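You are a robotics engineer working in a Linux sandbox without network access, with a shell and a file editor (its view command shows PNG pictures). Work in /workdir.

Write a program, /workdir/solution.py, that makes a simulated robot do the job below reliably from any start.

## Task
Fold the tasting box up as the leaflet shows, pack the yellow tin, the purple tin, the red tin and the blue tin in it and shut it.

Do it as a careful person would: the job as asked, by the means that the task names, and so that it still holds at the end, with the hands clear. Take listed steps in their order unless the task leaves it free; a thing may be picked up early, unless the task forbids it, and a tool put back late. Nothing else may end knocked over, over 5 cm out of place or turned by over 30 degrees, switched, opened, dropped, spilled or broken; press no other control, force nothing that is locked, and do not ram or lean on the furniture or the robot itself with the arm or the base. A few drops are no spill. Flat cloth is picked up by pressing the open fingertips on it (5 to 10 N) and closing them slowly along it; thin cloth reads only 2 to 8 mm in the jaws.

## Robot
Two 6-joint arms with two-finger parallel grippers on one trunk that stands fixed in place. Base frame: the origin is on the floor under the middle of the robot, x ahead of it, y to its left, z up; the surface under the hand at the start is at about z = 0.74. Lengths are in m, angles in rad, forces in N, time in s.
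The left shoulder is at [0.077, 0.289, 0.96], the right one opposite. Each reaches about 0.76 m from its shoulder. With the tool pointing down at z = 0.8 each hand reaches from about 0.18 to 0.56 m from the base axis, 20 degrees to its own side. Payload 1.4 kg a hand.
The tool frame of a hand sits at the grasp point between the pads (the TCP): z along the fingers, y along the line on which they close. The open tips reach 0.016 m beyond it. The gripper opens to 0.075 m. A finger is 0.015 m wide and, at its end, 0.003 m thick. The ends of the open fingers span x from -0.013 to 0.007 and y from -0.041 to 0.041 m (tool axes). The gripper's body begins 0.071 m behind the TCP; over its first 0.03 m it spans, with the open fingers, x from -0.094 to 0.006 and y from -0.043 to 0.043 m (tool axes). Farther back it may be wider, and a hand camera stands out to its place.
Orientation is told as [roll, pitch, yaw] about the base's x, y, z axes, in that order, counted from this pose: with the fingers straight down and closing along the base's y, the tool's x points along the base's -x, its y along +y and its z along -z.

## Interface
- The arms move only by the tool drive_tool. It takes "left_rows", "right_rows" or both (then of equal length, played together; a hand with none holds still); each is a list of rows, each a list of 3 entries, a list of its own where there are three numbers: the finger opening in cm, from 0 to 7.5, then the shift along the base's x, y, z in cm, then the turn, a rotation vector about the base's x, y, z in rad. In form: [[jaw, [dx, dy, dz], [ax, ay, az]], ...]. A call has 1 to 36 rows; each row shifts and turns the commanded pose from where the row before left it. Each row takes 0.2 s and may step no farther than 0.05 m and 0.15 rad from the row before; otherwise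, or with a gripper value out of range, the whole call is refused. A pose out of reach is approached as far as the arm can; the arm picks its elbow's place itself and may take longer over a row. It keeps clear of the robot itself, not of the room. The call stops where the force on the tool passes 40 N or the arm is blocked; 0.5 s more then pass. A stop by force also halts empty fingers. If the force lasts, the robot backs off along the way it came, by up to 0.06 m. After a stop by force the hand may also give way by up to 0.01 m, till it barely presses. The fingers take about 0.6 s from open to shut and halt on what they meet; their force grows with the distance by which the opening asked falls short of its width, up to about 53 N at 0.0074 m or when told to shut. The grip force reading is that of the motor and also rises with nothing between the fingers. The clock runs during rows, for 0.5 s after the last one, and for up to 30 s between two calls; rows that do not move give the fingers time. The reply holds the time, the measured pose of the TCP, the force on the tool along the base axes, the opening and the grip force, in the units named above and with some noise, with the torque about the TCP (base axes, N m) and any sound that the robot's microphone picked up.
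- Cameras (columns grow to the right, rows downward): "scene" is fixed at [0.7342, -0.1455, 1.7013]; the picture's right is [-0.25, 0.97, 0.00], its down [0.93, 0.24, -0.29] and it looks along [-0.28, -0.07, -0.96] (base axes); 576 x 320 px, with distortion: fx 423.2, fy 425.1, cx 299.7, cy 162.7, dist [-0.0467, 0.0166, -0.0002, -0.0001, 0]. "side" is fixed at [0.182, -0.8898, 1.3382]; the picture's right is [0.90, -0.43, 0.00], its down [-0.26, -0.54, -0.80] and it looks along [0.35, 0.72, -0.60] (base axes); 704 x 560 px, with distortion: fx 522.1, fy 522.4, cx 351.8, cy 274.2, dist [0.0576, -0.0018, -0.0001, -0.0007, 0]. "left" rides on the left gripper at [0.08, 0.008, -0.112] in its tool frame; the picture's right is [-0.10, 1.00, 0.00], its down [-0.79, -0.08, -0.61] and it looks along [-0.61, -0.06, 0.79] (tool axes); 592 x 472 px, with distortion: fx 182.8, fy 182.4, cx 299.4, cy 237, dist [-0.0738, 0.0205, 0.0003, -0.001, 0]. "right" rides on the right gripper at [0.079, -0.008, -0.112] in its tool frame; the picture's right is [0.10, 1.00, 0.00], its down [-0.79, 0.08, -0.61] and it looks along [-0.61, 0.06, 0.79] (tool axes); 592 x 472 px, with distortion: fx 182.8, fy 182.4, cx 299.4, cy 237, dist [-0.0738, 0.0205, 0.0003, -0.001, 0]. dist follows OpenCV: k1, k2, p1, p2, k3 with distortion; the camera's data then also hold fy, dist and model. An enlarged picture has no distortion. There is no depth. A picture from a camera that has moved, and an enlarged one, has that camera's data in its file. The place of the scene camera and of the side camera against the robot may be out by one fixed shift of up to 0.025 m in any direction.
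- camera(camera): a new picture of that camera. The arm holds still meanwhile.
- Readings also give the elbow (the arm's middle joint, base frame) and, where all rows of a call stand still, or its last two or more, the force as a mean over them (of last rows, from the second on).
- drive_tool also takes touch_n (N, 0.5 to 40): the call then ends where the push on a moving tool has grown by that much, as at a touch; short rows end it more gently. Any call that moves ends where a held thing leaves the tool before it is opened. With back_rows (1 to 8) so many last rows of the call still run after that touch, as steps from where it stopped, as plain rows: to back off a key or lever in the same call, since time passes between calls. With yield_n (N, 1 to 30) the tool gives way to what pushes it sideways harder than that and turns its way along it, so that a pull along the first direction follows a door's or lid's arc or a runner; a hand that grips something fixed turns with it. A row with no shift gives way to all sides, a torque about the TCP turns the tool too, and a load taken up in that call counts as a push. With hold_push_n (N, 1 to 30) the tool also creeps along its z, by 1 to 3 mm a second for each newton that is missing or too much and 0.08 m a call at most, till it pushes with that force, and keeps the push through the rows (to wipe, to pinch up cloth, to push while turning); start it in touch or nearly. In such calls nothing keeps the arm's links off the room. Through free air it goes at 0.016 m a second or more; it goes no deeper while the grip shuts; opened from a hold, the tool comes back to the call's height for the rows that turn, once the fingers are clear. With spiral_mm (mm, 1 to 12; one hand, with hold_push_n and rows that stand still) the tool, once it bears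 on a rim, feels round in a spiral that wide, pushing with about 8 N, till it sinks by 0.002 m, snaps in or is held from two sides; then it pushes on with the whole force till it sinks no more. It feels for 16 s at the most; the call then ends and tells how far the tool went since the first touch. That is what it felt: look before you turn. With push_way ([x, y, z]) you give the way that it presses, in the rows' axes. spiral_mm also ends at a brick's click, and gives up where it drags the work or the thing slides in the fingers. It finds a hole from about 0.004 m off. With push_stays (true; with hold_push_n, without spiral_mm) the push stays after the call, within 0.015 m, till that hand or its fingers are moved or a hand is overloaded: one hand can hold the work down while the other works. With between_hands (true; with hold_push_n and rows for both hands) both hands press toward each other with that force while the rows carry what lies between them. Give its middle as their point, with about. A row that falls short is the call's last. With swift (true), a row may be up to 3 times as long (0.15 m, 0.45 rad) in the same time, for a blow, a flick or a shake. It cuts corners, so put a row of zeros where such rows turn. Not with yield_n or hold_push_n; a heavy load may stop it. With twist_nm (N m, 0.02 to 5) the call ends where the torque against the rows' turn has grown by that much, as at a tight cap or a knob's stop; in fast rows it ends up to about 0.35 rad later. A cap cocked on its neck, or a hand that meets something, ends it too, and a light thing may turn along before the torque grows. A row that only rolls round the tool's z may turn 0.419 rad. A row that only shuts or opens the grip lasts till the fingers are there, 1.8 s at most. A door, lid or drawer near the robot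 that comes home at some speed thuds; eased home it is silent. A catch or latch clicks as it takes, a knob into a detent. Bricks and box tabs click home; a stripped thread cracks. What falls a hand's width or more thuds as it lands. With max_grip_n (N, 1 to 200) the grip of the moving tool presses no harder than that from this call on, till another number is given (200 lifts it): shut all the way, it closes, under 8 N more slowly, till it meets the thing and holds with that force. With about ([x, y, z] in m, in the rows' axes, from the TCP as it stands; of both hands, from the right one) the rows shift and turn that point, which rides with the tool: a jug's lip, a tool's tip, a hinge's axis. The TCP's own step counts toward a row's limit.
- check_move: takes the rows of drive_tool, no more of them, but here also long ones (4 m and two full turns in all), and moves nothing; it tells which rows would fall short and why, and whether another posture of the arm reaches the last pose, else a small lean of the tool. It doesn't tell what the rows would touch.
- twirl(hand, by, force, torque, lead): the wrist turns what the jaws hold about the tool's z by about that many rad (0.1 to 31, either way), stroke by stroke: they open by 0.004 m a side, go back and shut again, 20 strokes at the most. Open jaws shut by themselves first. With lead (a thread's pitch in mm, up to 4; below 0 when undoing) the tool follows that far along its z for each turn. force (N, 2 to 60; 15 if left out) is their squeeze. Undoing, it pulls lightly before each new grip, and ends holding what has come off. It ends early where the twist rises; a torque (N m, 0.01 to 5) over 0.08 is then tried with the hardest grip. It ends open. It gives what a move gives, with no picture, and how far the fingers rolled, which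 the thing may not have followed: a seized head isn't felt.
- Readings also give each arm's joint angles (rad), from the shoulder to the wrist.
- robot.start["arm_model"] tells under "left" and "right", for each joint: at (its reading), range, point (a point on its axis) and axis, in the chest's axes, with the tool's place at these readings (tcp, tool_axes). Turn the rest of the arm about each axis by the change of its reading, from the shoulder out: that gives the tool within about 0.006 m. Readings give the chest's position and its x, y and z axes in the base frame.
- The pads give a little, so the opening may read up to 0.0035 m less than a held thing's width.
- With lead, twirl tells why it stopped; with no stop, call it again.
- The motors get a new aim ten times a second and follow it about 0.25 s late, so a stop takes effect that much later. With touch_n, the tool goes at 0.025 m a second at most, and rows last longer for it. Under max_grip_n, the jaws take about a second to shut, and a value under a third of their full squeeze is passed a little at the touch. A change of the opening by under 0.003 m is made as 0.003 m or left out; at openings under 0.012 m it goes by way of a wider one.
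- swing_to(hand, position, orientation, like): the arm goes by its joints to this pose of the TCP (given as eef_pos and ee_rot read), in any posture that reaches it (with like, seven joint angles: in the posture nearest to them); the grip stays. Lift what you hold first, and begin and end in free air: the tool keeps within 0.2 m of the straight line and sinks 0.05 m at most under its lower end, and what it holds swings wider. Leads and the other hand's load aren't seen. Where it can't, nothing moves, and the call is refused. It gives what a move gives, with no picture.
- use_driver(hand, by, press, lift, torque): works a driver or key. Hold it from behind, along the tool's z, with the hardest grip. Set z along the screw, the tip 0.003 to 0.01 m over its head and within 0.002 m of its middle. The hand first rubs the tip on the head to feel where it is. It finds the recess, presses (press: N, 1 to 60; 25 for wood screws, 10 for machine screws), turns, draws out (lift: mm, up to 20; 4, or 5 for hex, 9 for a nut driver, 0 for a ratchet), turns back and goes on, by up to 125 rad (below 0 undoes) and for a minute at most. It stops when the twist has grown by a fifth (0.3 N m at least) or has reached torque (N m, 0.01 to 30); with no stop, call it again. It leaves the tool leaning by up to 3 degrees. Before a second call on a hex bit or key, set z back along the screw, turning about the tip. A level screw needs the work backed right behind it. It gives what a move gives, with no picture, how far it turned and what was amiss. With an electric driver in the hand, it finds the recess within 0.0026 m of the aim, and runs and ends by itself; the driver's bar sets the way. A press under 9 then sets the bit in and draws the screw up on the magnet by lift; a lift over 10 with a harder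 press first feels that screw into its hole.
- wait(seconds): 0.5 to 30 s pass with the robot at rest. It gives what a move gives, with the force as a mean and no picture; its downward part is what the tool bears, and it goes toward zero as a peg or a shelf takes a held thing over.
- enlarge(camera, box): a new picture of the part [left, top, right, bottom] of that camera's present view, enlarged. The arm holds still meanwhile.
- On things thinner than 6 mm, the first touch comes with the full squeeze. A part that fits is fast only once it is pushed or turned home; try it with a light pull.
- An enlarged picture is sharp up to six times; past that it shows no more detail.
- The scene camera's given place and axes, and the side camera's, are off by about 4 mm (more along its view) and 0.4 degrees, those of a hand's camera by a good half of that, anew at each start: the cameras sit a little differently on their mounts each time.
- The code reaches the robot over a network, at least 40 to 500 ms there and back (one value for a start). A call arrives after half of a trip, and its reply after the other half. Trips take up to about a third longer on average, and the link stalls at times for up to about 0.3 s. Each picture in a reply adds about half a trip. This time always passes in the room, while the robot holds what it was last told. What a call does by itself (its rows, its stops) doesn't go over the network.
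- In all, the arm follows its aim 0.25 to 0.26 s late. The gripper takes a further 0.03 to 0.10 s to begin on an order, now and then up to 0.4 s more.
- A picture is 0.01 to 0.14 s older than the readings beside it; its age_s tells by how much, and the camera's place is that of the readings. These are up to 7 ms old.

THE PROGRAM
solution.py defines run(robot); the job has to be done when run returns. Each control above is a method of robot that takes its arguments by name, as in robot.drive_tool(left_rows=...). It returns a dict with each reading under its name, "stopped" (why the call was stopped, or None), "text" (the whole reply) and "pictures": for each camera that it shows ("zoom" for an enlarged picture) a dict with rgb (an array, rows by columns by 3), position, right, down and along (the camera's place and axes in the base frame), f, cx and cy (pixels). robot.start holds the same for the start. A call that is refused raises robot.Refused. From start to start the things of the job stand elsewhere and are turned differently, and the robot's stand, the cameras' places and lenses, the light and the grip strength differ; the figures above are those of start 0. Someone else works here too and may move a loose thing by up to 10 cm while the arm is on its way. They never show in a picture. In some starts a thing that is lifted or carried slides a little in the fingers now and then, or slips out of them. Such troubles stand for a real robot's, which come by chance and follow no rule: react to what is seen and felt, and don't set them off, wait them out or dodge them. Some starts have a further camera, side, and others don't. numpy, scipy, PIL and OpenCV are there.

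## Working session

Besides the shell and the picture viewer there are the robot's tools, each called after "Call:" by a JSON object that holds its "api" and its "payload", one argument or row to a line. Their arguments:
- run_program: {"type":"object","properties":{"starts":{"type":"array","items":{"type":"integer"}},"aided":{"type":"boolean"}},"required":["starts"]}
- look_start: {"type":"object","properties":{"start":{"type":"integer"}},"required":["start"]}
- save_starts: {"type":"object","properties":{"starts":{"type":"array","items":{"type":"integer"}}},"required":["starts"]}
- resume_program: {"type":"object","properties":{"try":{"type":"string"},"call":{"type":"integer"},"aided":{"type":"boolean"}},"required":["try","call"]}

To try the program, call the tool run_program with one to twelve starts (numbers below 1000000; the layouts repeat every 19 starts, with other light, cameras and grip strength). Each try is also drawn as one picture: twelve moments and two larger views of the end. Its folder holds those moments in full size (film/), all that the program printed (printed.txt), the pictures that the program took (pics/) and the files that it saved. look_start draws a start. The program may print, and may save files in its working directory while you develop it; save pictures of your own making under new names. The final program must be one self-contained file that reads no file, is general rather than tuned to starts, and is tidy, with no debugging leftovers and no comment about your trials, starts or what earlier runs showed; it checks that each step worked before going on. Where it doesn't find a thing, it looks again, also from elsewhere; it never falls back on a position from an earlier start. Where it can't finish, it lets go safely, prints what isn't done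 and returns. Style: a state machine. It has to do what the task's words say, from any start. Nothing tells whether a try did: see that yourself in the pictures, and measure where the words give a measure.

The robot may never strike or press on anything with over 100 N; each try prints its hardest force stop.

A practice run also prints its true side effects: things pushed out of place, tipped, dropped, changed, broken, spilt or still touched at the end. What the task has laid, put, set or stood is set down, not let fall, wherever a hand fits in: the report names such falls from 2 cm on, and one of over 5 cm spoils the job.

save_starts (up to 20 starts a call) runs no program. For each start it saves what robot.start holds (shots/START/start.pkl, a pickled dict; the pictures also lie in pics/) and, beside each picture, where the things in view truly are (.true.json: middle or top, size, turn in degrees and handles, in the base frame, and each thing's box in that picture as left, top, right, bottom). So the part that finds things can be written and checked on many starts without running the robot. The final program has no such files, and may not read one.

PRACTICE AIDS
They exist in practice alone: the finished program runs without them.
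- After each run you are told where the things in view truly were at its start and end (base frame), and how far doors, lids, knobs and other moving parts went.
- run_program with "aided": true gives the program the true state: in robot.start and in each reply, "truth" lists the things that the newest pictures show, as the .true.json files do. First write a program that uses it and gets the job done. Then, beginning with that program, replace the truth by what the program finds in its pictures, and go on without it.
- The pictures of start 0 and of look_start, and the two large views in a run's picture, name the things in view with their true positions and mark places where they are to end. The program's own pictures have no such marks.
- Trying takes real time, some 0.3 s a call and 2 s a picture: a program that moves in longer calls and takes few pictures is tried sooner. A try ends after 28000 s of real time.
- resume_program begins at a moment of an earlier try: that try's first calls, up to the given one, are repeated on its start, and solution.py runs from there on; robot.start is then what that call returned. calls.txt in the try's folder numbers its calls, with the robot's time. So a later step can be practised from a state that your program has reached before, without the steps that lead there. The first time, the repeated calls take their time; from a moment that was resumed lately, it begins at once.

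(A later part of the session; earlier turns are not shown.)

View /workdir/runs/091_start121/film.png

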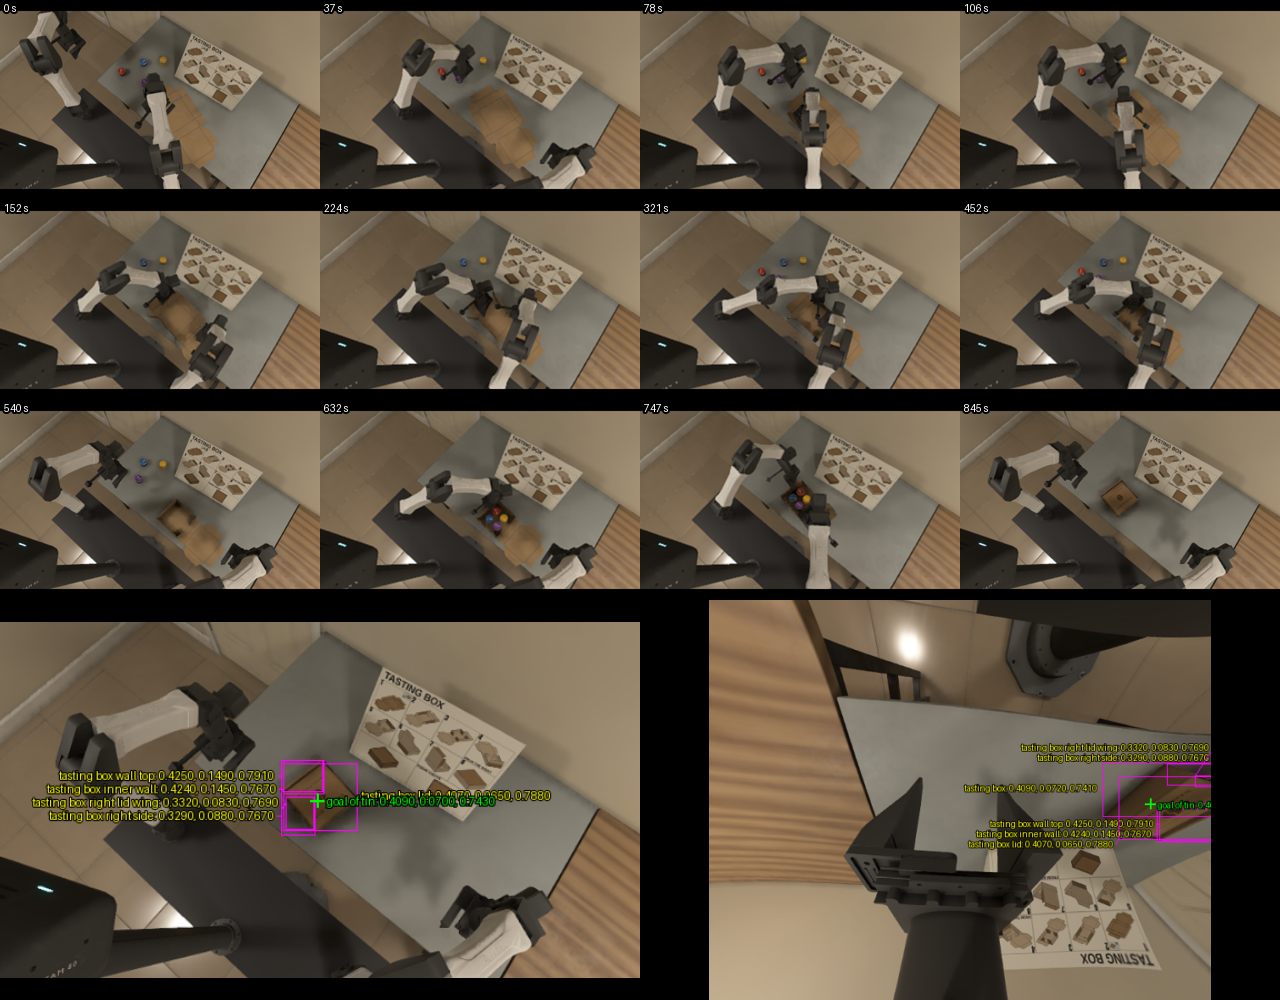

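Call:
{"api": "run_program", "payload": {
  "starts": [132,133,134,135,136,137,138],
  "aided": false
}}

```text
start 132: the program ran to its end; ended at 899 s after 398 calls; force stops 0; side effects: none; picture: runs/092_start132/film.png
truly, at the start (base frame, m): tasting box middle [0.367, -0.15, 0.741], turned 175.0 degrees; tin middle [0.39, 0.38, 0.756], turned -97.0 degrees; tasting box inside top [0.367, -0.152, 0.743], turned 175.0 degrees; tin middle [0.552, 0.267, 0.756], turned -150.0 degrees; tin middle [0.274, 0.299, 0.756], turned 157.0 degrees; tin middle [0.373, 0.106, 0.756], turned 144.0 degrees; tasting box right front ear middle [0.271, -0.033, 0.741], turned to -0.0 degrees (shut 90.0, open 0.0); tasting box right side middle [0.261, -0.14, 0.741], turned to -0.0 degrees (shut 90.0, open 0.0); tasting box front wall middle [0.377, -0.044, 0.741], turned to -0.0 degrees (shut 90.0, open 0.0); tasting box wall top middle [0.379, -0.016, 0.741], turned to -0.0 degrees (shut 90.0, open 0.0); tasting box inner wall middle [0.382, 0.012, 0.741], turned to 0.0 degrees (shut 90.0, open 0.0); tasting box right back ear middle [0.251, -0.246, 0.741], turned to 0.0 degrees (shut 90.0, open 0.0); tasting box left front ear middle [0.483, -0.053, 0.741], turned to -0.0 degrees (shut 90.0, open 0.0); tasting box back wall middle [0.357, -0.257, 0.741], turned to -0.0 degrees (shut 90.0, open 0.0); tasting box left side middle [0.473, -0.16, 0.741], turned to -0.0 degrees (shut 90.0, open 0.0); tasting box left back ear middle [0.463, -0.266, 0.741], turned to 0.0 degrees (shut 90.0, open 0.0)
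truly, at the end (base frame, m): tasting box middle [0.392, 0.088, 0.741], turned 171.0 degrees; tin middle [0.423, 0.053, 0.759], turned -161.0 degrees; tasting box inside top [0.392, 0.086, 0.743], turned 171.0 degrees; tin middle [0.425, 0.112, 0.759], turned 82.0 degrees; tasting box right front ear middle [0.353, 0.173, 0.767], turned to 89.6 degrees (shut 90.0, open 0.0); tasting box wall top middle [0.404, 0.165, 0.791], turned to 92.7 degrees (shut 90.0, open 0.0); tasting box front wall middle [0.405, 0.168, 0.767], turned to 89.4 degrees (shut 90.0, open 0.0); tasting box inner wall middle [0.404, 0.161, 0.767], turned to 86.5 degrees (shut 90.0, open 0.0); tasting box lid flap middle [0.403, 0.157, 0.764], turned to 84.8 degrees (shut 90.0, open 0.0); tasting box right side middle [0.312, 0.1, 0.767], turned to 89.8 degrees (shut 90.0, open 0.0); tasting box right lid wing middle [0.315, 0.095, 0.769], turned to 88.5 degrees (shut 90.0, open 0.0); tasting box left front ear middle [0.456, 0.157, 0.767], turned to 89.6 degrees (shut 90.0, open 0.0); tasting box lid middle [0.391, 0.081, 0.788], turned to 94.9 degrees (shut 90.0, open 0.0); tasting box right back ear middle [0.328, 0.018, 0.767], turned to 89.4 degrees (shut 90.0, open 0.0); tasting box left lid wing middle [0.468, 0.071, 0.769], turned to 90.9 degrees (shut 90.0, open 0.0); tasting box left side middle [0.473, 0.075, 0.767], turned to 89.8 degrees (shut 90.0, open 0.0)
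truly, parts that move: tasting box right front ear turns from 90 (shut) to 0 (open) degrees: -0 at the start, -71.1 to 146.3 on the way, 89.6 at the end; tasting box right side turns from 90 (shut) to 0 (open) degrees: -0 at the start, -0 to 158.7 on the way, 89.8 at the end; tasting box front wall turns from 90 (shut) to 0 (open) degrees: -0 at the start, -0 to 90.6 on the way, 89.4 at the end; tasting box wall top turns from 90 (shut) to 0 (open) degrees: -0 at the start, -0 to 97.3 on the way, 92.7 at the end; tasting box inner wall turns from 90 (shut) to 0 (open) degrees: 0 at the start, -0.1 to 109.3 on the way, 86.5 at the end; tasting box right back ear turns from 90 (shut) to 0 (open) degrees: 0 at the start, -71 to 145.6 on the way, 89.4 at the end; tasting box left front ear turns from 90 (shut) to 0 (open) degrees: -0 at the start, -56.2 to 142.9 on the way, 89.6 at the end; tasting box back wall turns from 90 (shut) to 0 (open) degrees: -0 at the start, -0.4 to 90.5 on the way, 87.6 at the end
The box is folded, packed and shut.

start 133: the program ran to its end; ended at 821 s after 391 calls; force stops 0; side effects: none; picture: runs/092_start133/film.png
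truly, at the start (base frame, m): tasting box middle [0.345, -0.209, 0.741], turned 164.0 degrees; tin middle [0.377, 0.12, 0.756], turned 32.0 degrees; tasting box inside top [0.344, -0.211, 0.743], turned 164.0 degrees; tin middle [0.649, 0.095, 0.756], turned -152.0 degrees; tin middle [0.29, 0.169, 0.756], turned -21.0 degrees; tin middle [0.554, -0.001, 0.756], turned -179.0 degrees; tasting box right side middle [0.243, -0.179, 0.741], turned to -0.0 degrees (shut 90.0, open 0.0); tasting box right front ear middle [0.273, -0.076, 0.741], turned to -0.0 degrees (shut 90.0, open 0.0); tasting box front wall middle [0.375, -0.107, 0.741], turned to -0.0 degrees (shut 90.0, open 0.0); tasting box right back ear middle [0.213, -0.281, 0.741], turned to 0.0 degrees (shut 90.0, open 0.0); tasting box wall top middle [0.383, -0.079, 0.741], turned to -0.0 degrees (shut 90.0, open 0.0); tasting box back wall middle [0.315, -0.311, 0.741], turned to -0.0 degrees (shut 90.0, open 0.0); tasting box inner wall middle [0.391, -0.053, 0.741], turned to -0.0 degrees (shut 90.0, open 0.0); tasting box left side middle [0.447, -0.239, 0.741], turned to -0.0 degrees (shut 90.0, open 0.0); tasting box left front ear middle [0.477, -0.136, 0.741], turned to -0.0 degrees (shut 90.0, open 0.0); tasting box left back ear middle [0.417, -0.341, 0.741], turned to 0.0 degrees (shut 90.0, open 0.0)
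truly, at the end (base frame, m): tasting box middle [0.405, 0.105, 0.741], turned 173.0 degrees; tin middle [0.435, 0.07, 0.759], turned 28.0 degrees; tasting box inside top [0.405, 0.103, 0.743], turned 173.0 degrees; tin middle [0.368, 0.075, 0.759], turned -102.0 degrees; tin middle [0.441, 0.13, 0.759], turned -109.0 degrees; tin middle [0.377, 0.134, 0.759], turned 158.0 degrees; tasting box right front ear middle [0.362, 0.188, 0.767], turned to 89.6 degrees (shut 90.0, open 0.0); tasting box wall top middle [0.414, 0.183, 0.791], turned to 93.1 degrees (shut 90.0, open 0.0); tasting box front wall middle [0.414, 0.186, 0.767], turned to 89.4 degrees (shut 90.0, open 0.0); tasting box inner wall middle [0.413, 0.179, 0.766], turned to 86.1 degrees (shut 90.0, open 0.0); tasting box lid flap middle [0.413, 0.174, 0.764], turned to 84.8 degrees (shut 90.0, open 0.0); tasting box right side middle [0.324, 0.114, 0.767], turned to 89.8 degrees (shut 90.0, open 0.0); tasting box right lid wing middle [0.327, 0.109, 0.769], turned to 88.1 degrees (shut 90.0, open 0.0); tasting box left front ear middle [0.466, 0.176, 0.767], turned to 89.6 degrees (shut 90.0, open 0.0); tasting box lid middle [0.404, 0.097, 0.788], turned to 94.9 degrees (shut 90.0, open 0.0); tasting box right back ear middle [0.343, 0.033, 0.767], turned to 89.4 degrees (shut 90.0, open 0.0)
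truly, parts that move: tasting box right side turns from 90 (shut) to 0 (open) degrees: -0 at the start, -0 to 159.9 on the way, 89.8 at the end; tasting box right front ear turns from 90 (shut) to 0 (open) degrees: -0 at the start, -75.2 to 146.1 on the way, 89.6 at the end; tasting box front wall turns from 90 (shut) to 0 (open) degrees: -0 at the start, -0 to 90.6 on the way, 89.4 at the end; tasting box right back ear turns from 90 (shut) to 0 (open) degrees: 0 at the start, -75.2 to 146 on the way, 89.4 at the end; tasting box wall top turns from 90 (shut) to 0 (open) degrees: -0 at the start, -0.1 to 97.2 on the way, 93.1 at the end; tasting box back wall turns from 90 (shut) to 0 (open) degrees: -0 at the start, -0.1 to 90.5 on the way, 87.6 at the end; tasting box inner wall turns from 90 (shut) to 0 (open) degrees: -0 at the start, -0.1 to 109.6 on the way, 86.1 at the end; tasting box left side turns from 90 (shut) to 0 (open) degrees: -0 at the start, -0 to 155 on the way, 89.8 at the end
The box is folded, packed and shut.

start 134: the program ran to its end; ended at 1001 s after 396 calls; force stops 0; side effects: none; picture: runs/092_start134/film.png
truly, at the start (base frame, m): tasting box middle [0.32, -0.215, 0.741], turned 174.0 degrees; tin middle [0.437, 0.037, 0.756], turned 125.0 degrees; tasting box inside top [0.32, -0.216, 0.743], turned 174.0 degrees; tin middle [0.279, 0.09, 0.756], turned 108.0 degrees; tin middle [0.319, 0.164, 0.756], turned -100.0 degrees; tin middle [0.484, 0.143, 0.756], turned -179.0 degrees; tasting box front wall middle [0.332, -0.109, 0.741], turned to -0.0 degrees (shut 90.0, open 0.0); tasting box wall top middle [0.335, -0.08, 0.741], turned to -0.0 degrees (shut 90.0, open 0.0); tasting box right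 front ear middle [0.226, -0.096, 0.741], turned to -0.0 degrees (shut 90.0, open 0.0); tasting box inner wall middle [0.338, -0.053, 0.741], turned to 0.0 degrees (shut 90.0, open 0.0); tasting box right side middle [0.214, -0.203, 0.741], turned to -0.0 degrees (shut 90.0, open 0.0); tasting box left front ear middle [0.438, -0.12, 0.741], turned to -0.0 degrees (shut 90.0, open 0.0); tasting box left side middle [0.426, -0.227, 0.741], turned to -0.0 degrees (shut 90.0, open 0.0); tasting box back wall middle [0.309, -0.321, 0.741], turned to -0.0 degrees (shut 90.0, open 0.0); tasting box right back ear middle [0.203, -0.309, 0.741], turned to 0.0 degrees (shut 90.0, open 0.0); tasting box left back ear middle [0.415, -0.332, 0.741], turned to 0.0 degrees (shut 90.0, open 0.0)
truly, at the end (base frame, m): tasting box middle [0.376, 0.073, 0.741], turned 173.0 degrees; tin middle [0.407, 0.036, 0.759], turned 118.0 degrees; tasting box inside top [0.376, 0.072, 0.743], turned 173.0 degrees; tin middle [0.342, 0.045, 0.759], turned -179.0 degrees; tin middle [0.409, 0.099, 0.759], turned 168.0 degrees; tin middle [0.349, 0.103, 0.759], turned 147.0 degrees; tasting box right front ear middle [0.334, 0.157, 0.767], turned to 89.6 degrees (shut 90.0, open 0.0); tasting box wall top middle [0.385, 0.151, 0.791], turned to 92.7 degrees (shut 90.0, open 0.0); tasting box front wall middle [0.386, 0.154, 0.767], turned to 89.4 degrees (shut 90.0, open 0.0); tasting box inner wall middle [0.385, 0.147, 0.767], turned to 86.5 degrees (shut 90.0, open 0.0); tasting box lid flap middle [0.385, 0.143, 0.764], turned to 84.8 degrees (shut 90.0, open 0.0); tasting box right side middle [0.295, 0.083, 0.767], turned to 89.8 degrees (shut 90.0, open 0.0); tasting box right lid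 wing middle [0.299, 0.078, 0.769], turned to 87.9 degrees (shut 90.0, open 0.0); tasting box left front ear middle [0.437, 0.145, 0.767], turned to 89.6 degrees (shut 90.0, open 0.0); tasting box lid middle [0.375, 0.066, 0.788], turned to 94.9 degrees (shut 90.0, open 0.0); tasting box right back ear middle [0.314, 0.002, 0.767], turned to 89.4 degrees (shut 90.0, open 0.0)
truly, parts that move: tasting box front wall turns from 90 (shut) to 0 (open) degrees: -0 at the start, -0.1 to 90.6 on the way, 89.4 at the end; tasting box wall top turns from 90 (shut) to 0 (open) degrees: -0 at the start, -0.1 to 98 on the way, 92.7 at the end; tasting box right front ear turns from 90 (shut) to 0 (open) degrees: -0 at the start, -72.6 to 146.5 on the way, 89.6 at the end; tasting box inner wall turns from 90 (shut) to 0 (open) degrees: 0 at the start, 0 to 110 on the way, 86.5 at the end; tasting box right side turns from 90 (shut) to 0 (open) degrees: -0 at the start, -0 to 159.2 on the way, 89.8 at the end; tasting box left front ear turns from 90 (shut) to 0 (open) degrees: -0 at the start, -55.5 to 143.7 on the way, 89.6 at the end; tasting box left side turns from 90 (shut) to 0 (open) degrees: -0 at the start, -0 to 155 on the way, 89.8 at the end; tasting box back wall turns from 90 (shut) to 0 (open) degrees: -0 at the start, -0.2 to 90.5 on the way, 87.6 at the end
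The box is folded, packed and shut.

start 135: the program ran to its end; ended at 1021 s after 453 calls; force stops 0; side effects: none; picture: runs/092_start135/film.png
truly, at the start (base frame, m): tasting box middle [0.26, -0.112, 0.741], turned 168.0 degrees; tin middle [0.197, 0.199, 0.756], turned 34.0 degrees; tasting box inside top [0.259, -0.114, 0.743], turned 168.0 degrees; tin middle [0.385, 0.149, 0.756], turned 64.0 degrees; tin middle [0.493, 0.134, 0.756], turned -61.0 degrees; tin middle [0.192, 0.298, 0.756], turned -169.0 degrees; tasting box front wall middle [0.282, -0.008, 0.741], turned to -0.0 degrees (shut 90.0, open 0.0); tasting box wall top middle [0.288, 0.02, 0.741], turned to -0.0 degrees (shut 90.0, open 0.0); tasting box inner wall middle [0.294, 0.047, 0.741], turned to -0.0 degrees (shut 90.0, open 0.0); tasting box right front ear middle [0.178, 0.015, 0.741], turned to -0.0 degrees (shut 90.0, open 0.0); tasting box left front ear middle [0.386, -0.03, 0.741], turned to -0.0 degrees (shut 90.0, open 0.0); tasting box right side middle [0.155, -0.09, 0.741], turned to -0.0 degrees (shut 90.0, open 0.0); tasting box left side middle [0.364, -0.135, 0.741], turned to -0.0 degrees (shut 90.0, open 0.0); tasting box back wall middle [0.237, -0.217, 0.741], turned to -0.0 degrees (shut 90.0, open 0.0); tasting box right back ear middle [0.133, -0.194, 0.741], turned to 0.0 degrees (shut 90.0, open 0.0); tasting box left back ear middle [0.341, -0.239, 0.741], turned to 0.0 degrees (shut 90.0, open 0.0)
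truly, at the end (base frame, m): tasting box middle [0.397, 0.076, 0.741], turned 168.0 degrees; tin middle [0.42, 0.04, 0.759], turned 58.0 degrees; tasting box inside top [0.397, 0.074, 0.743], turned 168.0 degrees; tin middle [0.361, 0.051, 0.759], turned 90.0 degrees; tin middle [0.434, 0.096, 0.759], turned -168.0 degrees; tin middle [0.368, 0.112, 0.759], turned 168.0 degrees; tasting box wall top middle [0.414, 0.153, 0.791], turned to 92.7 degrees (shut 90.0, open 0.0); tasting box front wall middle [0.415, 0.156, 0.767], turned to 89.4 degrees (shut 90.0, open 0.0); tasting box inner wall middle [0.413, 0.149, 0.767], turned to 86.5 degrees (shut 90.0, open 0.0); tasting box right side middle [0.317, 0.094, 0.767], turned to 89.8 degrees (shut 90.0, open 0.0); tasting box lid flap middle [0.412, 0.145, 0.764], turned to 84.8 degrees (shut 90.0, open 0.0); tasting box right lid wing middle [0.321, 0.088, 0.769], turned to 89.0 degrees (shut 90.0, open 0.0); tasting box lid middle [0.396, 0.069, 0.788], turned to 94.8 degrees (shut 90.0, open 0.0); tasting box left front ear middle [0.465, 0.142, 0.767], turned to 89.6 degrees (shut 90.0, open 0.0); tasting box right back ear middle [0.328, 0.011, 0.767], turned to 89.4 degrees (shut 90.0, open 0.0); tasting box left lid wing middle [0.471, 0.055, 0.769], turned to 91.0 degrees (shut 90.0, open 0.0)
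truly, parts that move: tasting box front wall turns from 90 (shut) to 0 (open) degrees: -0 at the start, -0 to 90.6 on the way, 89.4 at the end; tasting box wall top turns from 90 (shut) to 0 (open) degrees: -0 at the start, -0 to 97.3 on the way, 92.7 at the end; tasting box inner wall turns from 90 (shut) to 0 (open) degrees: -0 at the start, -0.2 to 110.2 on the way, 86.5 at the end; tasting box right front ear turns from 90 (shut) to 0 (open) degrees: -0 at the start, -72 to 151.5 on the way, 89.6 at the end; tasting box left front ear turns from 90 (shut) to 0 (open) degrees: -0 at the start, -32.4 to 145.1 on the way, 89.6 at the end; tasting box right side turns from 90 (shut) to 0 (open) degrees: -0 at the start, -0 to 159.1 on the way, 89.8 at the end; tasting box left side turns from 90 (shut) to 0 (open) degrees: -0 at the start, -0 to 149.1 on the way, 89.8 at the end; tasting box back wall turns from 90 (shut) to 0 (open) degrees: -0 at the start, -0.2 to 90.5 on the way, 87.6 at the end
The box is folded, packed and shut.

start 136: the program ran to its end; ended at 892 s after 404 calls; force stops 0; side effects: none; picture: runs/092_start136/film.png
truly, at the start (base frame, m): tasting box middle [0.309, -0.119, 0.741], turned -153.0 degrees; tin middle [0.437, 0.159, 0.756], turned -172.0 degrees; tasting box inside top [0.31, -0.121, 0.743], turned -153.0 degrees; tin middle [0.352, 0.241, 0.756], turned -99.0 degrees; tin middle [0.224, 0.164, 0.756], turned -91.0 degrees; tin middle [0.228, 0.276, 0.756], turned -106.0 degrees; tasting box front wall middle [0.261, -0.024, 0.741], turned to -0.0 degrees (shut 90.0, open 0.0); tasting box wall top middle [0.248, 0.001, 0.741], turned to -0.0 degrees (shut 90.0, open 0.0); tasting box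 right front ear middle [0.165, -0.071, 0.741], turned to -0.0 degrees (shut 90.0, open 0.0); tasting box inner wall middle [0.235, 0.026, 0.741], turned to 0.0 degrees (shut 90.0, open 0.0); tasting box right side middle [0.214, -0.167, 0.741], turned to -0.0 degrees (shut 90.0, open 0.0); tasting box left front ear middle [0.355, 0.025, 0.741], turned to -0.0 degrees (shut 90.0, open 0.0); tasting box left side middle [0.404, -0.071, 0.741], turned to -0.0 degrees (shut 90.0, open 0.0); tasting box back wall middle [0.357, -0.214, 0.741], turned to -0.0 degrees (shut 90.0, open 0.0); tasting box right back ear middle [0.262, -0.262, 0.741], turned to 0.0 degrees (shut 90.0, open 0.0); tasting box left back ear middle [0.452, -0.166, 0.741], turned to 0.0 degrees (shut 90.0, open 0.0)
truly, at the end (base frame, m): tasting box middle [0.377, 0.069, 0.741], turned 172.0 degrees; tin middle [0.403, 0.034, 0.759], turned 162.0 degrees; tasting box inside top [0.377, 0.068, 0.743], turned 172.0 degrees; tin middle [0.341, 0.041, 0.759], turned -81.0 degrees; tin middle [0.415, 0.095, 0.759], turned -160.0 degrees; tin middle [0.35, 0.104, 0.759], turned -156.0 degrees; tasting box wall top middle [0.388, 0.147, 0.791], turned to 93.1 degrees (shut 90.0, open 0.0); tasting box front wall middle [0.388, 0.151, 0.767], turned to 89.4 degrees (shut 90.0, open 0.0); tasting box inner wall middle [0.387, 0.143, 0.766], turned to 86.1 degrees (shut 90.0, open 0.0); tasting box lid flap middle [0.386, 0.139, 0.764], turned to 84.8 degrees (shut 90.0, open 0.0); tasting box right side middle [0.296, 0.081, 0.767], turned to 89.8 degrees (shut 90.0, open 0.0); tasting box right lid wing middle [0.299, 0.075, 0.769], turned to 87.9 degrees (shut 90.0, open 0.0); tasting box left front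 ear middle [0.439, 0.14, 0.767], turned to 89.6 degrees (shut 90.0, open 0.0); tasting box lid middle [0.376, 0.062, 0.788], turned to 94.9 degrees (shut 90.0, open 0.0); tasting box right back ear middle [0.313, -0.001, 0.767], turned to 89.4 degrees (shut 90.0, open 0.0); tasting box left lid wing middle [0.452, 0.054, 0.769], turned to 90.9 degrees (shut 90.0, open 0.0)
truly, parts that move: tasting box front wall turns from 90 (shut) to 0 (open) degrees: -0 at the start, -0.1 to 90.6 on the way, 89.4 at the end; tasting box wall top turns from 90 (shut) to 0 (open) degrees: -0 at the start, -0 to 97.2 on the way, 93.1 at the end; tasting box right front ear turns from 90 (shut) to 0 (open) degrees: -0 at the start, -72.6 to 146.1 on the way, 89.6 at the end; tasting box inner wall turns from 90 (shut) to 0 (open) degrees: 0 at the start, 0 to 109.8 on the way, 86.1 at the end; tasting box right side turns from 90 (shut) to 0 (open) degrees: -0 at the start, -0 to 159.2 on the way, 89.8 at the end; tasting box left front ear turns from 90 (shut) to 0 (open) degrees: -0 at the start, -27.7 to 144.6 on the way, 89.6 at the end; tasting box left side turns from 90 (shut) to 0 (open) degrees: -0 at the start, -0 to 148.1 on the way, 89.8 at the end; tasting box back wall turns from 90 (shut) to 0 (open) degrees: -0 at the start, -0.1 to 90.5 on the way, 87.6 at the end
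The box is folded, packed and shut.

start 137: the program ran to its end; ended at 911 s after 428 calls; force stops 0; side effects: none; picture: runs/092_start137/film.png
truly, at the start (base frame, m): tasting box middle [0.387, -0.037, 0.741], turned -159.0 degrees; tin middle [0.363, 0.294, 0.756], turned 99.0 degrees; tasting box inside top [0.388, -0.038, 0.743], turned -159.0 degrees; tin middle [0.378, 0.217, 0.756], turned -96.0 degrees; tin middle [0.569, 0.097, 0.756], turned -7.0 degrees; tin middle [0.475, 0.172, 0.756], turned -107.0 degrees; tasting box right side middle [0.288, -0.075, 0.741], turned to -0.0 degrees (shut 90.0, open 0.0); tasting box right front ear middle [0.249, 0.026, 0.741], turned to -0.0 degrees (shut 90.0, open 0.0); tasting box right back ear middle [0.326, -0.174, 0.741], turned to 0.0 degrees (shut 90.0, open 0.0); tasting box inner wall middle [0.329, 0.116, 0.741], turned to 0.0 degrees (shut 90.0, open 0.0); tasting box front wall middle [0.349, 0.063, 0.741], turned to -0.0 degrees (shut 90.0, open 0.0); tasting box wall top middle [0.339, 0.09, 0.741], turned to -0.0 degrees (shut 90.0, open 0.0); tasting box back wall middle [0.425, -0.137, 0.741], turned to -0.0 degrees (shut 90.0, open 0.0); tasting box left front ear middle [0.449, 0.102, 0.741], turned to -0.0 degrees (shut 90.0, open 0.0); tasting box left side middle [0.487, 0.001, 0.741], turned to -0.0 degrees (shut 90.0, open 0.0); tasting box right lid wing middle [0.373, -0.269, 0.741], turned to 0.0 degrees (shut 90.0, open 0.0)
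truly, at the end (base frame, m): tasting box middle [0.386, 0.105, 0.741], turned 174.0 degrees; tin middle [0.413, 0.067, 0.759], turned 54.0 degrees; tasting box inside top [0.386, 0.103, 0.743], turned 174.0 degrees; tin middle [0.351, 0.077, 0.759], turned -63.0 degrees; tin middle [0.427, 0.13, 0.759], turned 143.0 degrees; tin middle [0.355, 0.135, 0.759], turned -168.0 degrees; tasting box right front ear middle [0.343, 0.188, 0.767], turned to 89.6 degrees (shut 90.0, open 0.0); tasting box wall top middle [0.395, 0.183, 0.791], turned to 92.7 degrees (shut 90.0, open 0.0); tasting box front wall middle [0.395, 0.186, 0.767], turned to 89.4 degrees (shut 90.0, open 0.0); tasting box inner wall middle [0.394, 0.179, 0.767], turned to 86.5 degrees (shut 90.0, open 0.0); tasting box lid flap middle [0.394, 0.174, 0.764], turned to 84.8 degrees (shut 90.0, open 0.0); tasting box right side middle [0.305, 0.113, 0.767], turned to 89.8 degrees (shut 90.0, open 0.0); tasting box right lid wing middle [0.309, 0.108, 0.769], turned to 88.7 degrees (shut 90.0, open 0.0); tasting box left front ear middle [0.447, 0.177, 0.767], turned to 89.6 degrees (shut 90.0, open 0.0); tasting box lid middle [0.385, 0.097, 0.788], turned to 94.9 degrees (shut 90.0, open 0.0); tasting box right back ear middle [0.325, 0.032, 0.767], turned to 89.4 degrees (shut 90.0, open 0.0)
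truly, parts that move: tasting box right side turns from 90 (shut) to 0 (open) degrees: -0 at the start, -0 to 158.3 on the way, 89.8 at the end; tasting box right front ear turns from 90 (shut) to 0 (open) degrees: -0 at the start, -69.2 to 146.1 on the way, 89.6 at the end; tasting box right back ear turns from 90 (shut) to 0 (open) degrees: 0 at the start, -69.1 to 145.6 on the way, 89.4 at the end; tasting box inner wall turns from 90 (shut) to 0 (open) degrees: 0 at the start, -0.2 to 109.9 on the way, 86.5 at the end; tasting box front wall turns from 90 (shut) to 0 (open) degrees: -0 at the start, -0 to 90.6 on the way, 89.4 at the end; tasting box wall top turns from 90 (shut) to 0 (open) degrees: -0 at the start, -0 to 97.7 on the way, 92.7 at the end; tasting box back wall turns from 90 (shut) to 0 (open) degrees: -0 at the start, -0 to 90.5 on the way, 87.6 at the end; tasting box left front ear turns from 90 (shut) to 0 (open) degrees: -0 at the start, -35.4 to 142.6 on the way, 89.6 at the end
The box is folded, packed and shut.

start 138: the program ran to its end; ended at 759 s after 374 calls; force stops 0; side effects: none; picture: runs/092_start138/film.png
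truly, at the start (base frame, m): tasting box middle [0.287, -0.148, 0.741], turned -161.0 degrees; tin middle [0.266, 0.261, 0.756], turned 94.0 degrees; tasting box inside top [0.287, -0.15, 0.743], turned -161.0 degrees; tin middle [0.338, 0.161, 0.756], turned -172.0 degrees; tin middle [0.351, 0.291, 0.756], turned -144.0 degrees; tin middle [0.393, 0.062, 0.756], turned 39.0 degrees; tasting box left side middle [0.388, -0.114, 0.741], turned to -0.0 degrees (shut 90.0, open 0.0); tasting box front wall middle [0.252, -0.047, 0.741], turned to -0.0 degrees (shut 90.0, open 0.0); tasting box left front ear middle [0.352, -0.012, 0.741], turned to -0.0 degrees (shut 90.0, open 0.0); tasting box wall top middle [0.243, -0.021, 0.741], turned to -0.0 degrees (shut 90.0, open 0.0); tasting box back wall middle [0.322, -0.249, 0.741], turned to -0.0 degrees (shut 90.0, open 0.0); tasting box left back ear middle [0.422, -0.214, 0.741], turned to 0.0 degrees (shut 90.0, open 0.0); tasting box right side middle [0.186, -0.183, 0.741], turned to -0.0 degrees (shut 90.0, open 0.0); tasting box inner wall middle [0.234, 0.006, 0.741], turned to 0.0 degrees (shut 90.0, open 0.0); tasting box right front ear middle [0.151, -0.081, 0.741], turned to -0.0 degrees (shut 90.0, open 0.0); tasting box right back ear middle [0.221, -0.283, 0.741], turned to 0.0 degrees (shut 90.0, open 0.0)
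truly, at the end (base frame, m): tasting box middle [0.391, 0.074, 0.741], turned 173.0 degrees; tin middle [0.42, 0.037, 0.759], turned 107.0 degrees; tasting box inside top [0.391, 0.073, 0.743], turned 173.0 degrees; tin middle [0.356, 0.044, 0.759], turned -129.0 degrees; tin middle [0.427, 0.097, 0.759], turned 85.0 degrees; tin middle [0.364, 0.105, 0.759], turned 37.0 degrees; tasting box wall top middle [0.401, 0.152, 0.791], turned to 92.8 degrees (shut 90.0, open 0.0); tasting box front wall middle [0.402, 0.156, 0.767], turned to 89.4 degrees (shut 90.0, open 0.0); tasting box inner wall middle [0.401, 0.149, 0.767], turned to 86.4 degrees (shut 90.0, open 0.0); tasting box lid flap middle [0.4, 0.144, 0.764], turned to 84.8 degrees (shut 90.0, open 0.0); tasting box right side middle [0.31, 0.085, 0.767], turned to 89.8 degrees (shut 90.0, open 0.0); tasting box right lid wing middle [0.314, 0.08, 0.769], turned to 88.2 degrees (shut 90.0, open 0.0); tasting box lid middle [0.39, 0.067, 0.788], turned to 94.9 degrees (shut 90.0, open 0.0); tasting box right back ear middle [0.328, 0.004, 0.767], turned to 89.4 degrees (shut 90.0, open 0.0); tasting box left lid wing middle [0.467, 0.06, 0.769], turned to 88.8 degrees (shut 90.0, open 0.0); tasting box left side middle [0.472, 0.064, 0.767], turned to 89.8 degrees (shut 90.0, open 0.0)
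truly, parts that move: tasting box left side turns from 90 (shut) to 0 (open) degrees: -0 at the start, -0 to 149.2 on the way, 89.8 at the end; tasting box front wall turns from 90 (shut) to 0 (open) degrees: -0 at the start, -0 to 90.6 on the way, 89.4 at the end; tasting box left front ear turns from 90 (shut) to 0 (open) degrees: -0 at the start, -36.2 to 144 on the way, 89.6 at the end; tasting box wall top turns from 90 (shut) to 0 (open) degrees: -0 at the start, -0 to 97.7 on the way, 92.8 at the end; tasting box back wall turns from 90 (shut) to 0 (open) degrees: -0 at the start, -0.2 to 90.5 on the way, 87.6 at the end; tasting box left back ear turns from 90 (shut) to 0 (open) degrees: 0 at the start, -38.3 to 146 on the way, 89.4 at the end; tasting box right side turns from 90 (shut) to 0 (open) degrees: -0 at the start, -0 to 158.6 on the way, 89.8 at the end; tasting box inner wall turns from 90 (shut) to 0 (open) degrees: 0 at the start, 0 to 110.2 on the way, 86.4 at the end
The box is folded, packed and shut.
```

View /workdir/runs/092_start132/film.png

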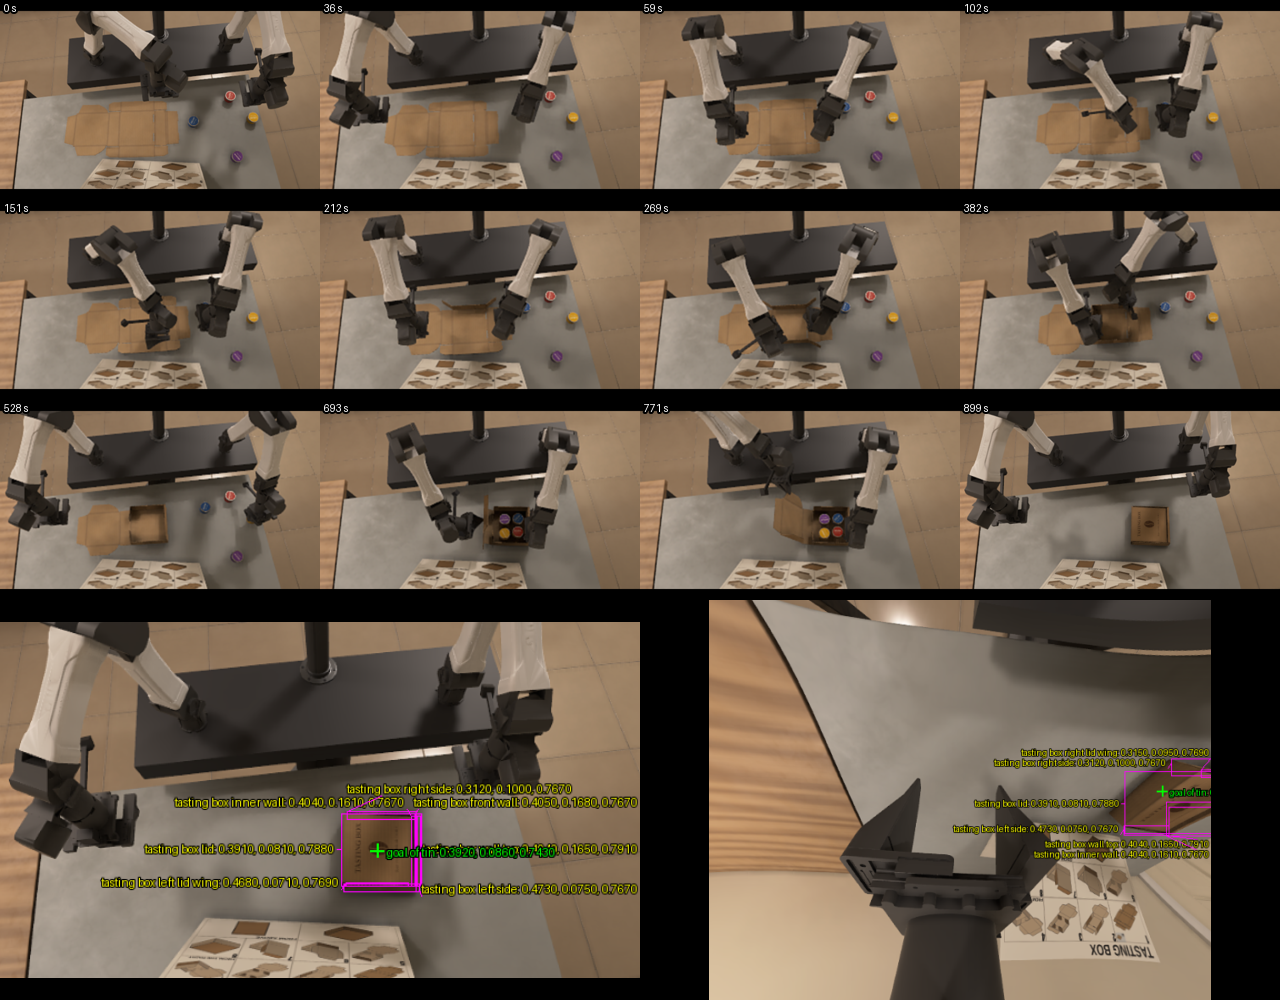

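```bash
cd /workdir; cmp solution.py dev/keep/final_b.py && echo same; cmp solution.py runs/092_start132/solution.py && cmp solution.py runs/091_start120/solution.py && echo same_as_runs; head -c 1500 runs/092_start132/calls.txt; echo; for d in runs/091_* runs/092_*; do echo "$d calls $(wc -l < $d/calls.txt) printed: $(cat $d/printed.txt | tr '\n' '|')"; done; grep -n -i "left the\|slip\|thud\|dropped" runs/09[12]_*/calls.txt | head; grep -n "def \|^class " solution.py | tail -70
```

```text
same
same_as_runs
1 0.1 s camera
2 1.3 s camera
3 1.8 s camera
4 3.7 s drive_tool
5 5.7 s drive_tool
6 5.9 s camera
7 6.4 s camera
8 6.9 s camera
9 24.3 s drive_tool
10 28.1 s drive_tool
11 28.4 s camera
12 30.4 s drive_tool
13 33.1 s drive_tool
14 35.9 s drive_tool
15 38.6 s drive_tool
16 41.1 s drive_tool
17 41.3 s camera
18 43.0 s drive_tool
19 44.7 s drive_tool
20 47.5 s drive_tool
21 49.2 s drive_tool
22 51.1 s drive_tool
23 53.4 s drive_tool
24 54.8 s drive_tool
25 56.1 s drive_tool
26 58.6 s drive_tool
27 58.9 s enlarge
28 59.2 s camera
29 60.8 s drive_tool
30 65.2 s drive_tool
31 65.4 s enlarge
32 65.8 s camera
33 67.8 s drive_tool
34 69.9 s drive_tool
35 71.0 s drive_tool
36 79.1 s drive_tool
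37 80.0 s drive_tool
38 82.7 s drive_tool
39 85.5 s drive_tool
40 85.7 s enlarge
41 86.0 s camera
42 88.7 s drive_tool
43 88.9 s enlarge
44 89.2 s camera
45 91.2 s drive_tool
46 93.2 s drive_tool
47 94.4 s drive_tool
48 102.3 s drive_tool
49 103.4 s drive_tool
50 106.1 s drive_tool
51 108.7 s drive_tool
52 108.9 s enlarge
53 109.2 s camera
54 111.1 s drive_tool
55 111.4 s enlarge
56 111.7 s camera
57 113.7 s drive_tool
58 115.8 s drive_tool
59 117.0 s drive_tool
60 118.1 s drive_tool
61 119.2 s drive_tool
62 127.2 s drive_tool
63 128.1 s drive_tool
64 130.8 s drive_tool
65 133.6 s drive_tool
66 133.9 s enlarge
67 134.2 s camera
68 137.1 s drive_tool
69 137.3 s enlarge
70 137.7 s camera
71 139.7 s drive_tool
72 141.8 s drive_tool
73 142.9 s drive_tool
74 150.9 s drive_tool
75 151.8 s drive_tool
76
runs/091_start120 calls 379 printed: The box is folded, packed and shut.|
runs/091_start121 calls 424 printed: The box is folded, packed and shut.|
runs/091_start122 calls 400 printed: The box is folded, packed and shut.|
runs/091_start123 calls 380 printed: The box is folded, packed and shut.|
runs/091_start124 calls 427 printed: The box is folded, packed and shut.|
runs/091_start125 calls 369 printed: The box is folded, packed and shut.|
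runs/091_start126 calls 369 printed: The box is folded, packed and shut.|
runs/091_start127 calls 359 printed: The box is folded, packed and shut.|
runs/091_start128 calls 394 printed: The box is folded, packed and shut.|
runs/091_start129 calls 398 printed: The box is folded, packed and shut.|
runs/091_start130 calls 443 printed: The box is folded, packed and shut.|
runs/091_start131 calls 377 printed: The box is folded, packed and shut.|
runs/092_start132 calls 398 printed: The box is folded, packed and shut.|
runs/092_start133 calls 391 printed: The box is folded, packed and shut.|
runs/092_start134 calls 396 printed: The box is folded, packed and shut.|
runs/092_start135 calls 453 printed: The box is folded, packed and shut.|
runs/092_start136 calls 404 printed: The box is folded, packed and shut.|
runs/092_start137 calls 428 printed: The box is folded, packed and shut.|
runs/092_start138 calls 374 printed: The box is folded, packed and shut.|
1494:    def tin_yaw(self, colour, place, lean, jaw):
1508:    def plan_carry(self, colour, goal):
1520:    def seek_tins(self, colours):
1532:    def sight_tin(self, colour, grasp):
1545:    def pick(self, colour, goal):
1570:    def carry(self, colour, goal):
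1576:        def over(rise):
1599:    def needed_room(self, stage):
1612:    def park(self, colour, needed):
1632:    def clear_tins(self, stage):
1648:    def drag_track(self, arm, goal, spots):
1658:    def drag(self, goal):
1695:    def bring_back(self):
1702:    def make_room(self, stage):
1717:class Folder(Hands):
1720:    def meet_edge(self, crease, inside, gap):
1734:    def roll_edge(self, crease, roll, grip):
1744:    def lift_flap(self, name, least):
1766:    def push_over(self, name, top):
1771:        def step(place, inward, downward, rows=1):
1828:    def raise_side(self, name, top):
1840:    def plan_swing(self, arm, name, most):
1844:        def rated(first, flip, lean):
1860:    def fold_flap(self, arm, name, most, grip):
1891:    def fold_ear(self, arm, name, most):
1897:    def roll_front(self):
1913:    def straddle_front(self):
1920:    def seat_tabs(self):
1939:    def press_wall_top(self, along):
1948:    def hold_front(self):
1960:    def watch_lid(self, rival=None):
1964:    def slide(self):
1984:    def raise_lid(self):
1988:        def under(angle, radius, lean):
1991:        def on_lid(wall, lid, along, off=0):
1995:        def push(wall, lid, along, rub=0.0):
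2014:    def fold_wing(self, name):
2021:    def press_front(self):
2037:    def fold_tuck(self):
2058:    def brace(self, inward, rows):
2062:    def raise_back(self):
2066:        def under(u, z):
2081:    def bring_lid_over(self):
2085:        def behind(wall, lean):
2104:    def tuck_in(self):
2131:    def press_lid(self):
2143:class State(enum.Enum):
2164:class Job(Folder):
2167:    def __init__(self, robot):
2171:    def run(self):
2185:    def take_stock(self):
2205:    def least_lift(self):
2209:    def survey(self):
2229:    def side(self, name):
2240:    def right_side(self):
2244:    def left_side(self):
2248:    def ears(self, stage, arm):
2263:    def back_ears(self):
2267:    def front_ears(self):
2271:    def front_stands(self):
2276:    def front_wall(self):
2299:    def unpacked(self):
2309:    def check_tins(self):
2319:    def pack(self):
2335:    def lid(self):
2348:    def wings(self):
2359:    def tuck(self):
2369:    def lid_is_down(self, least):
2375:    def shut(self):
2394:def run(robot):
```

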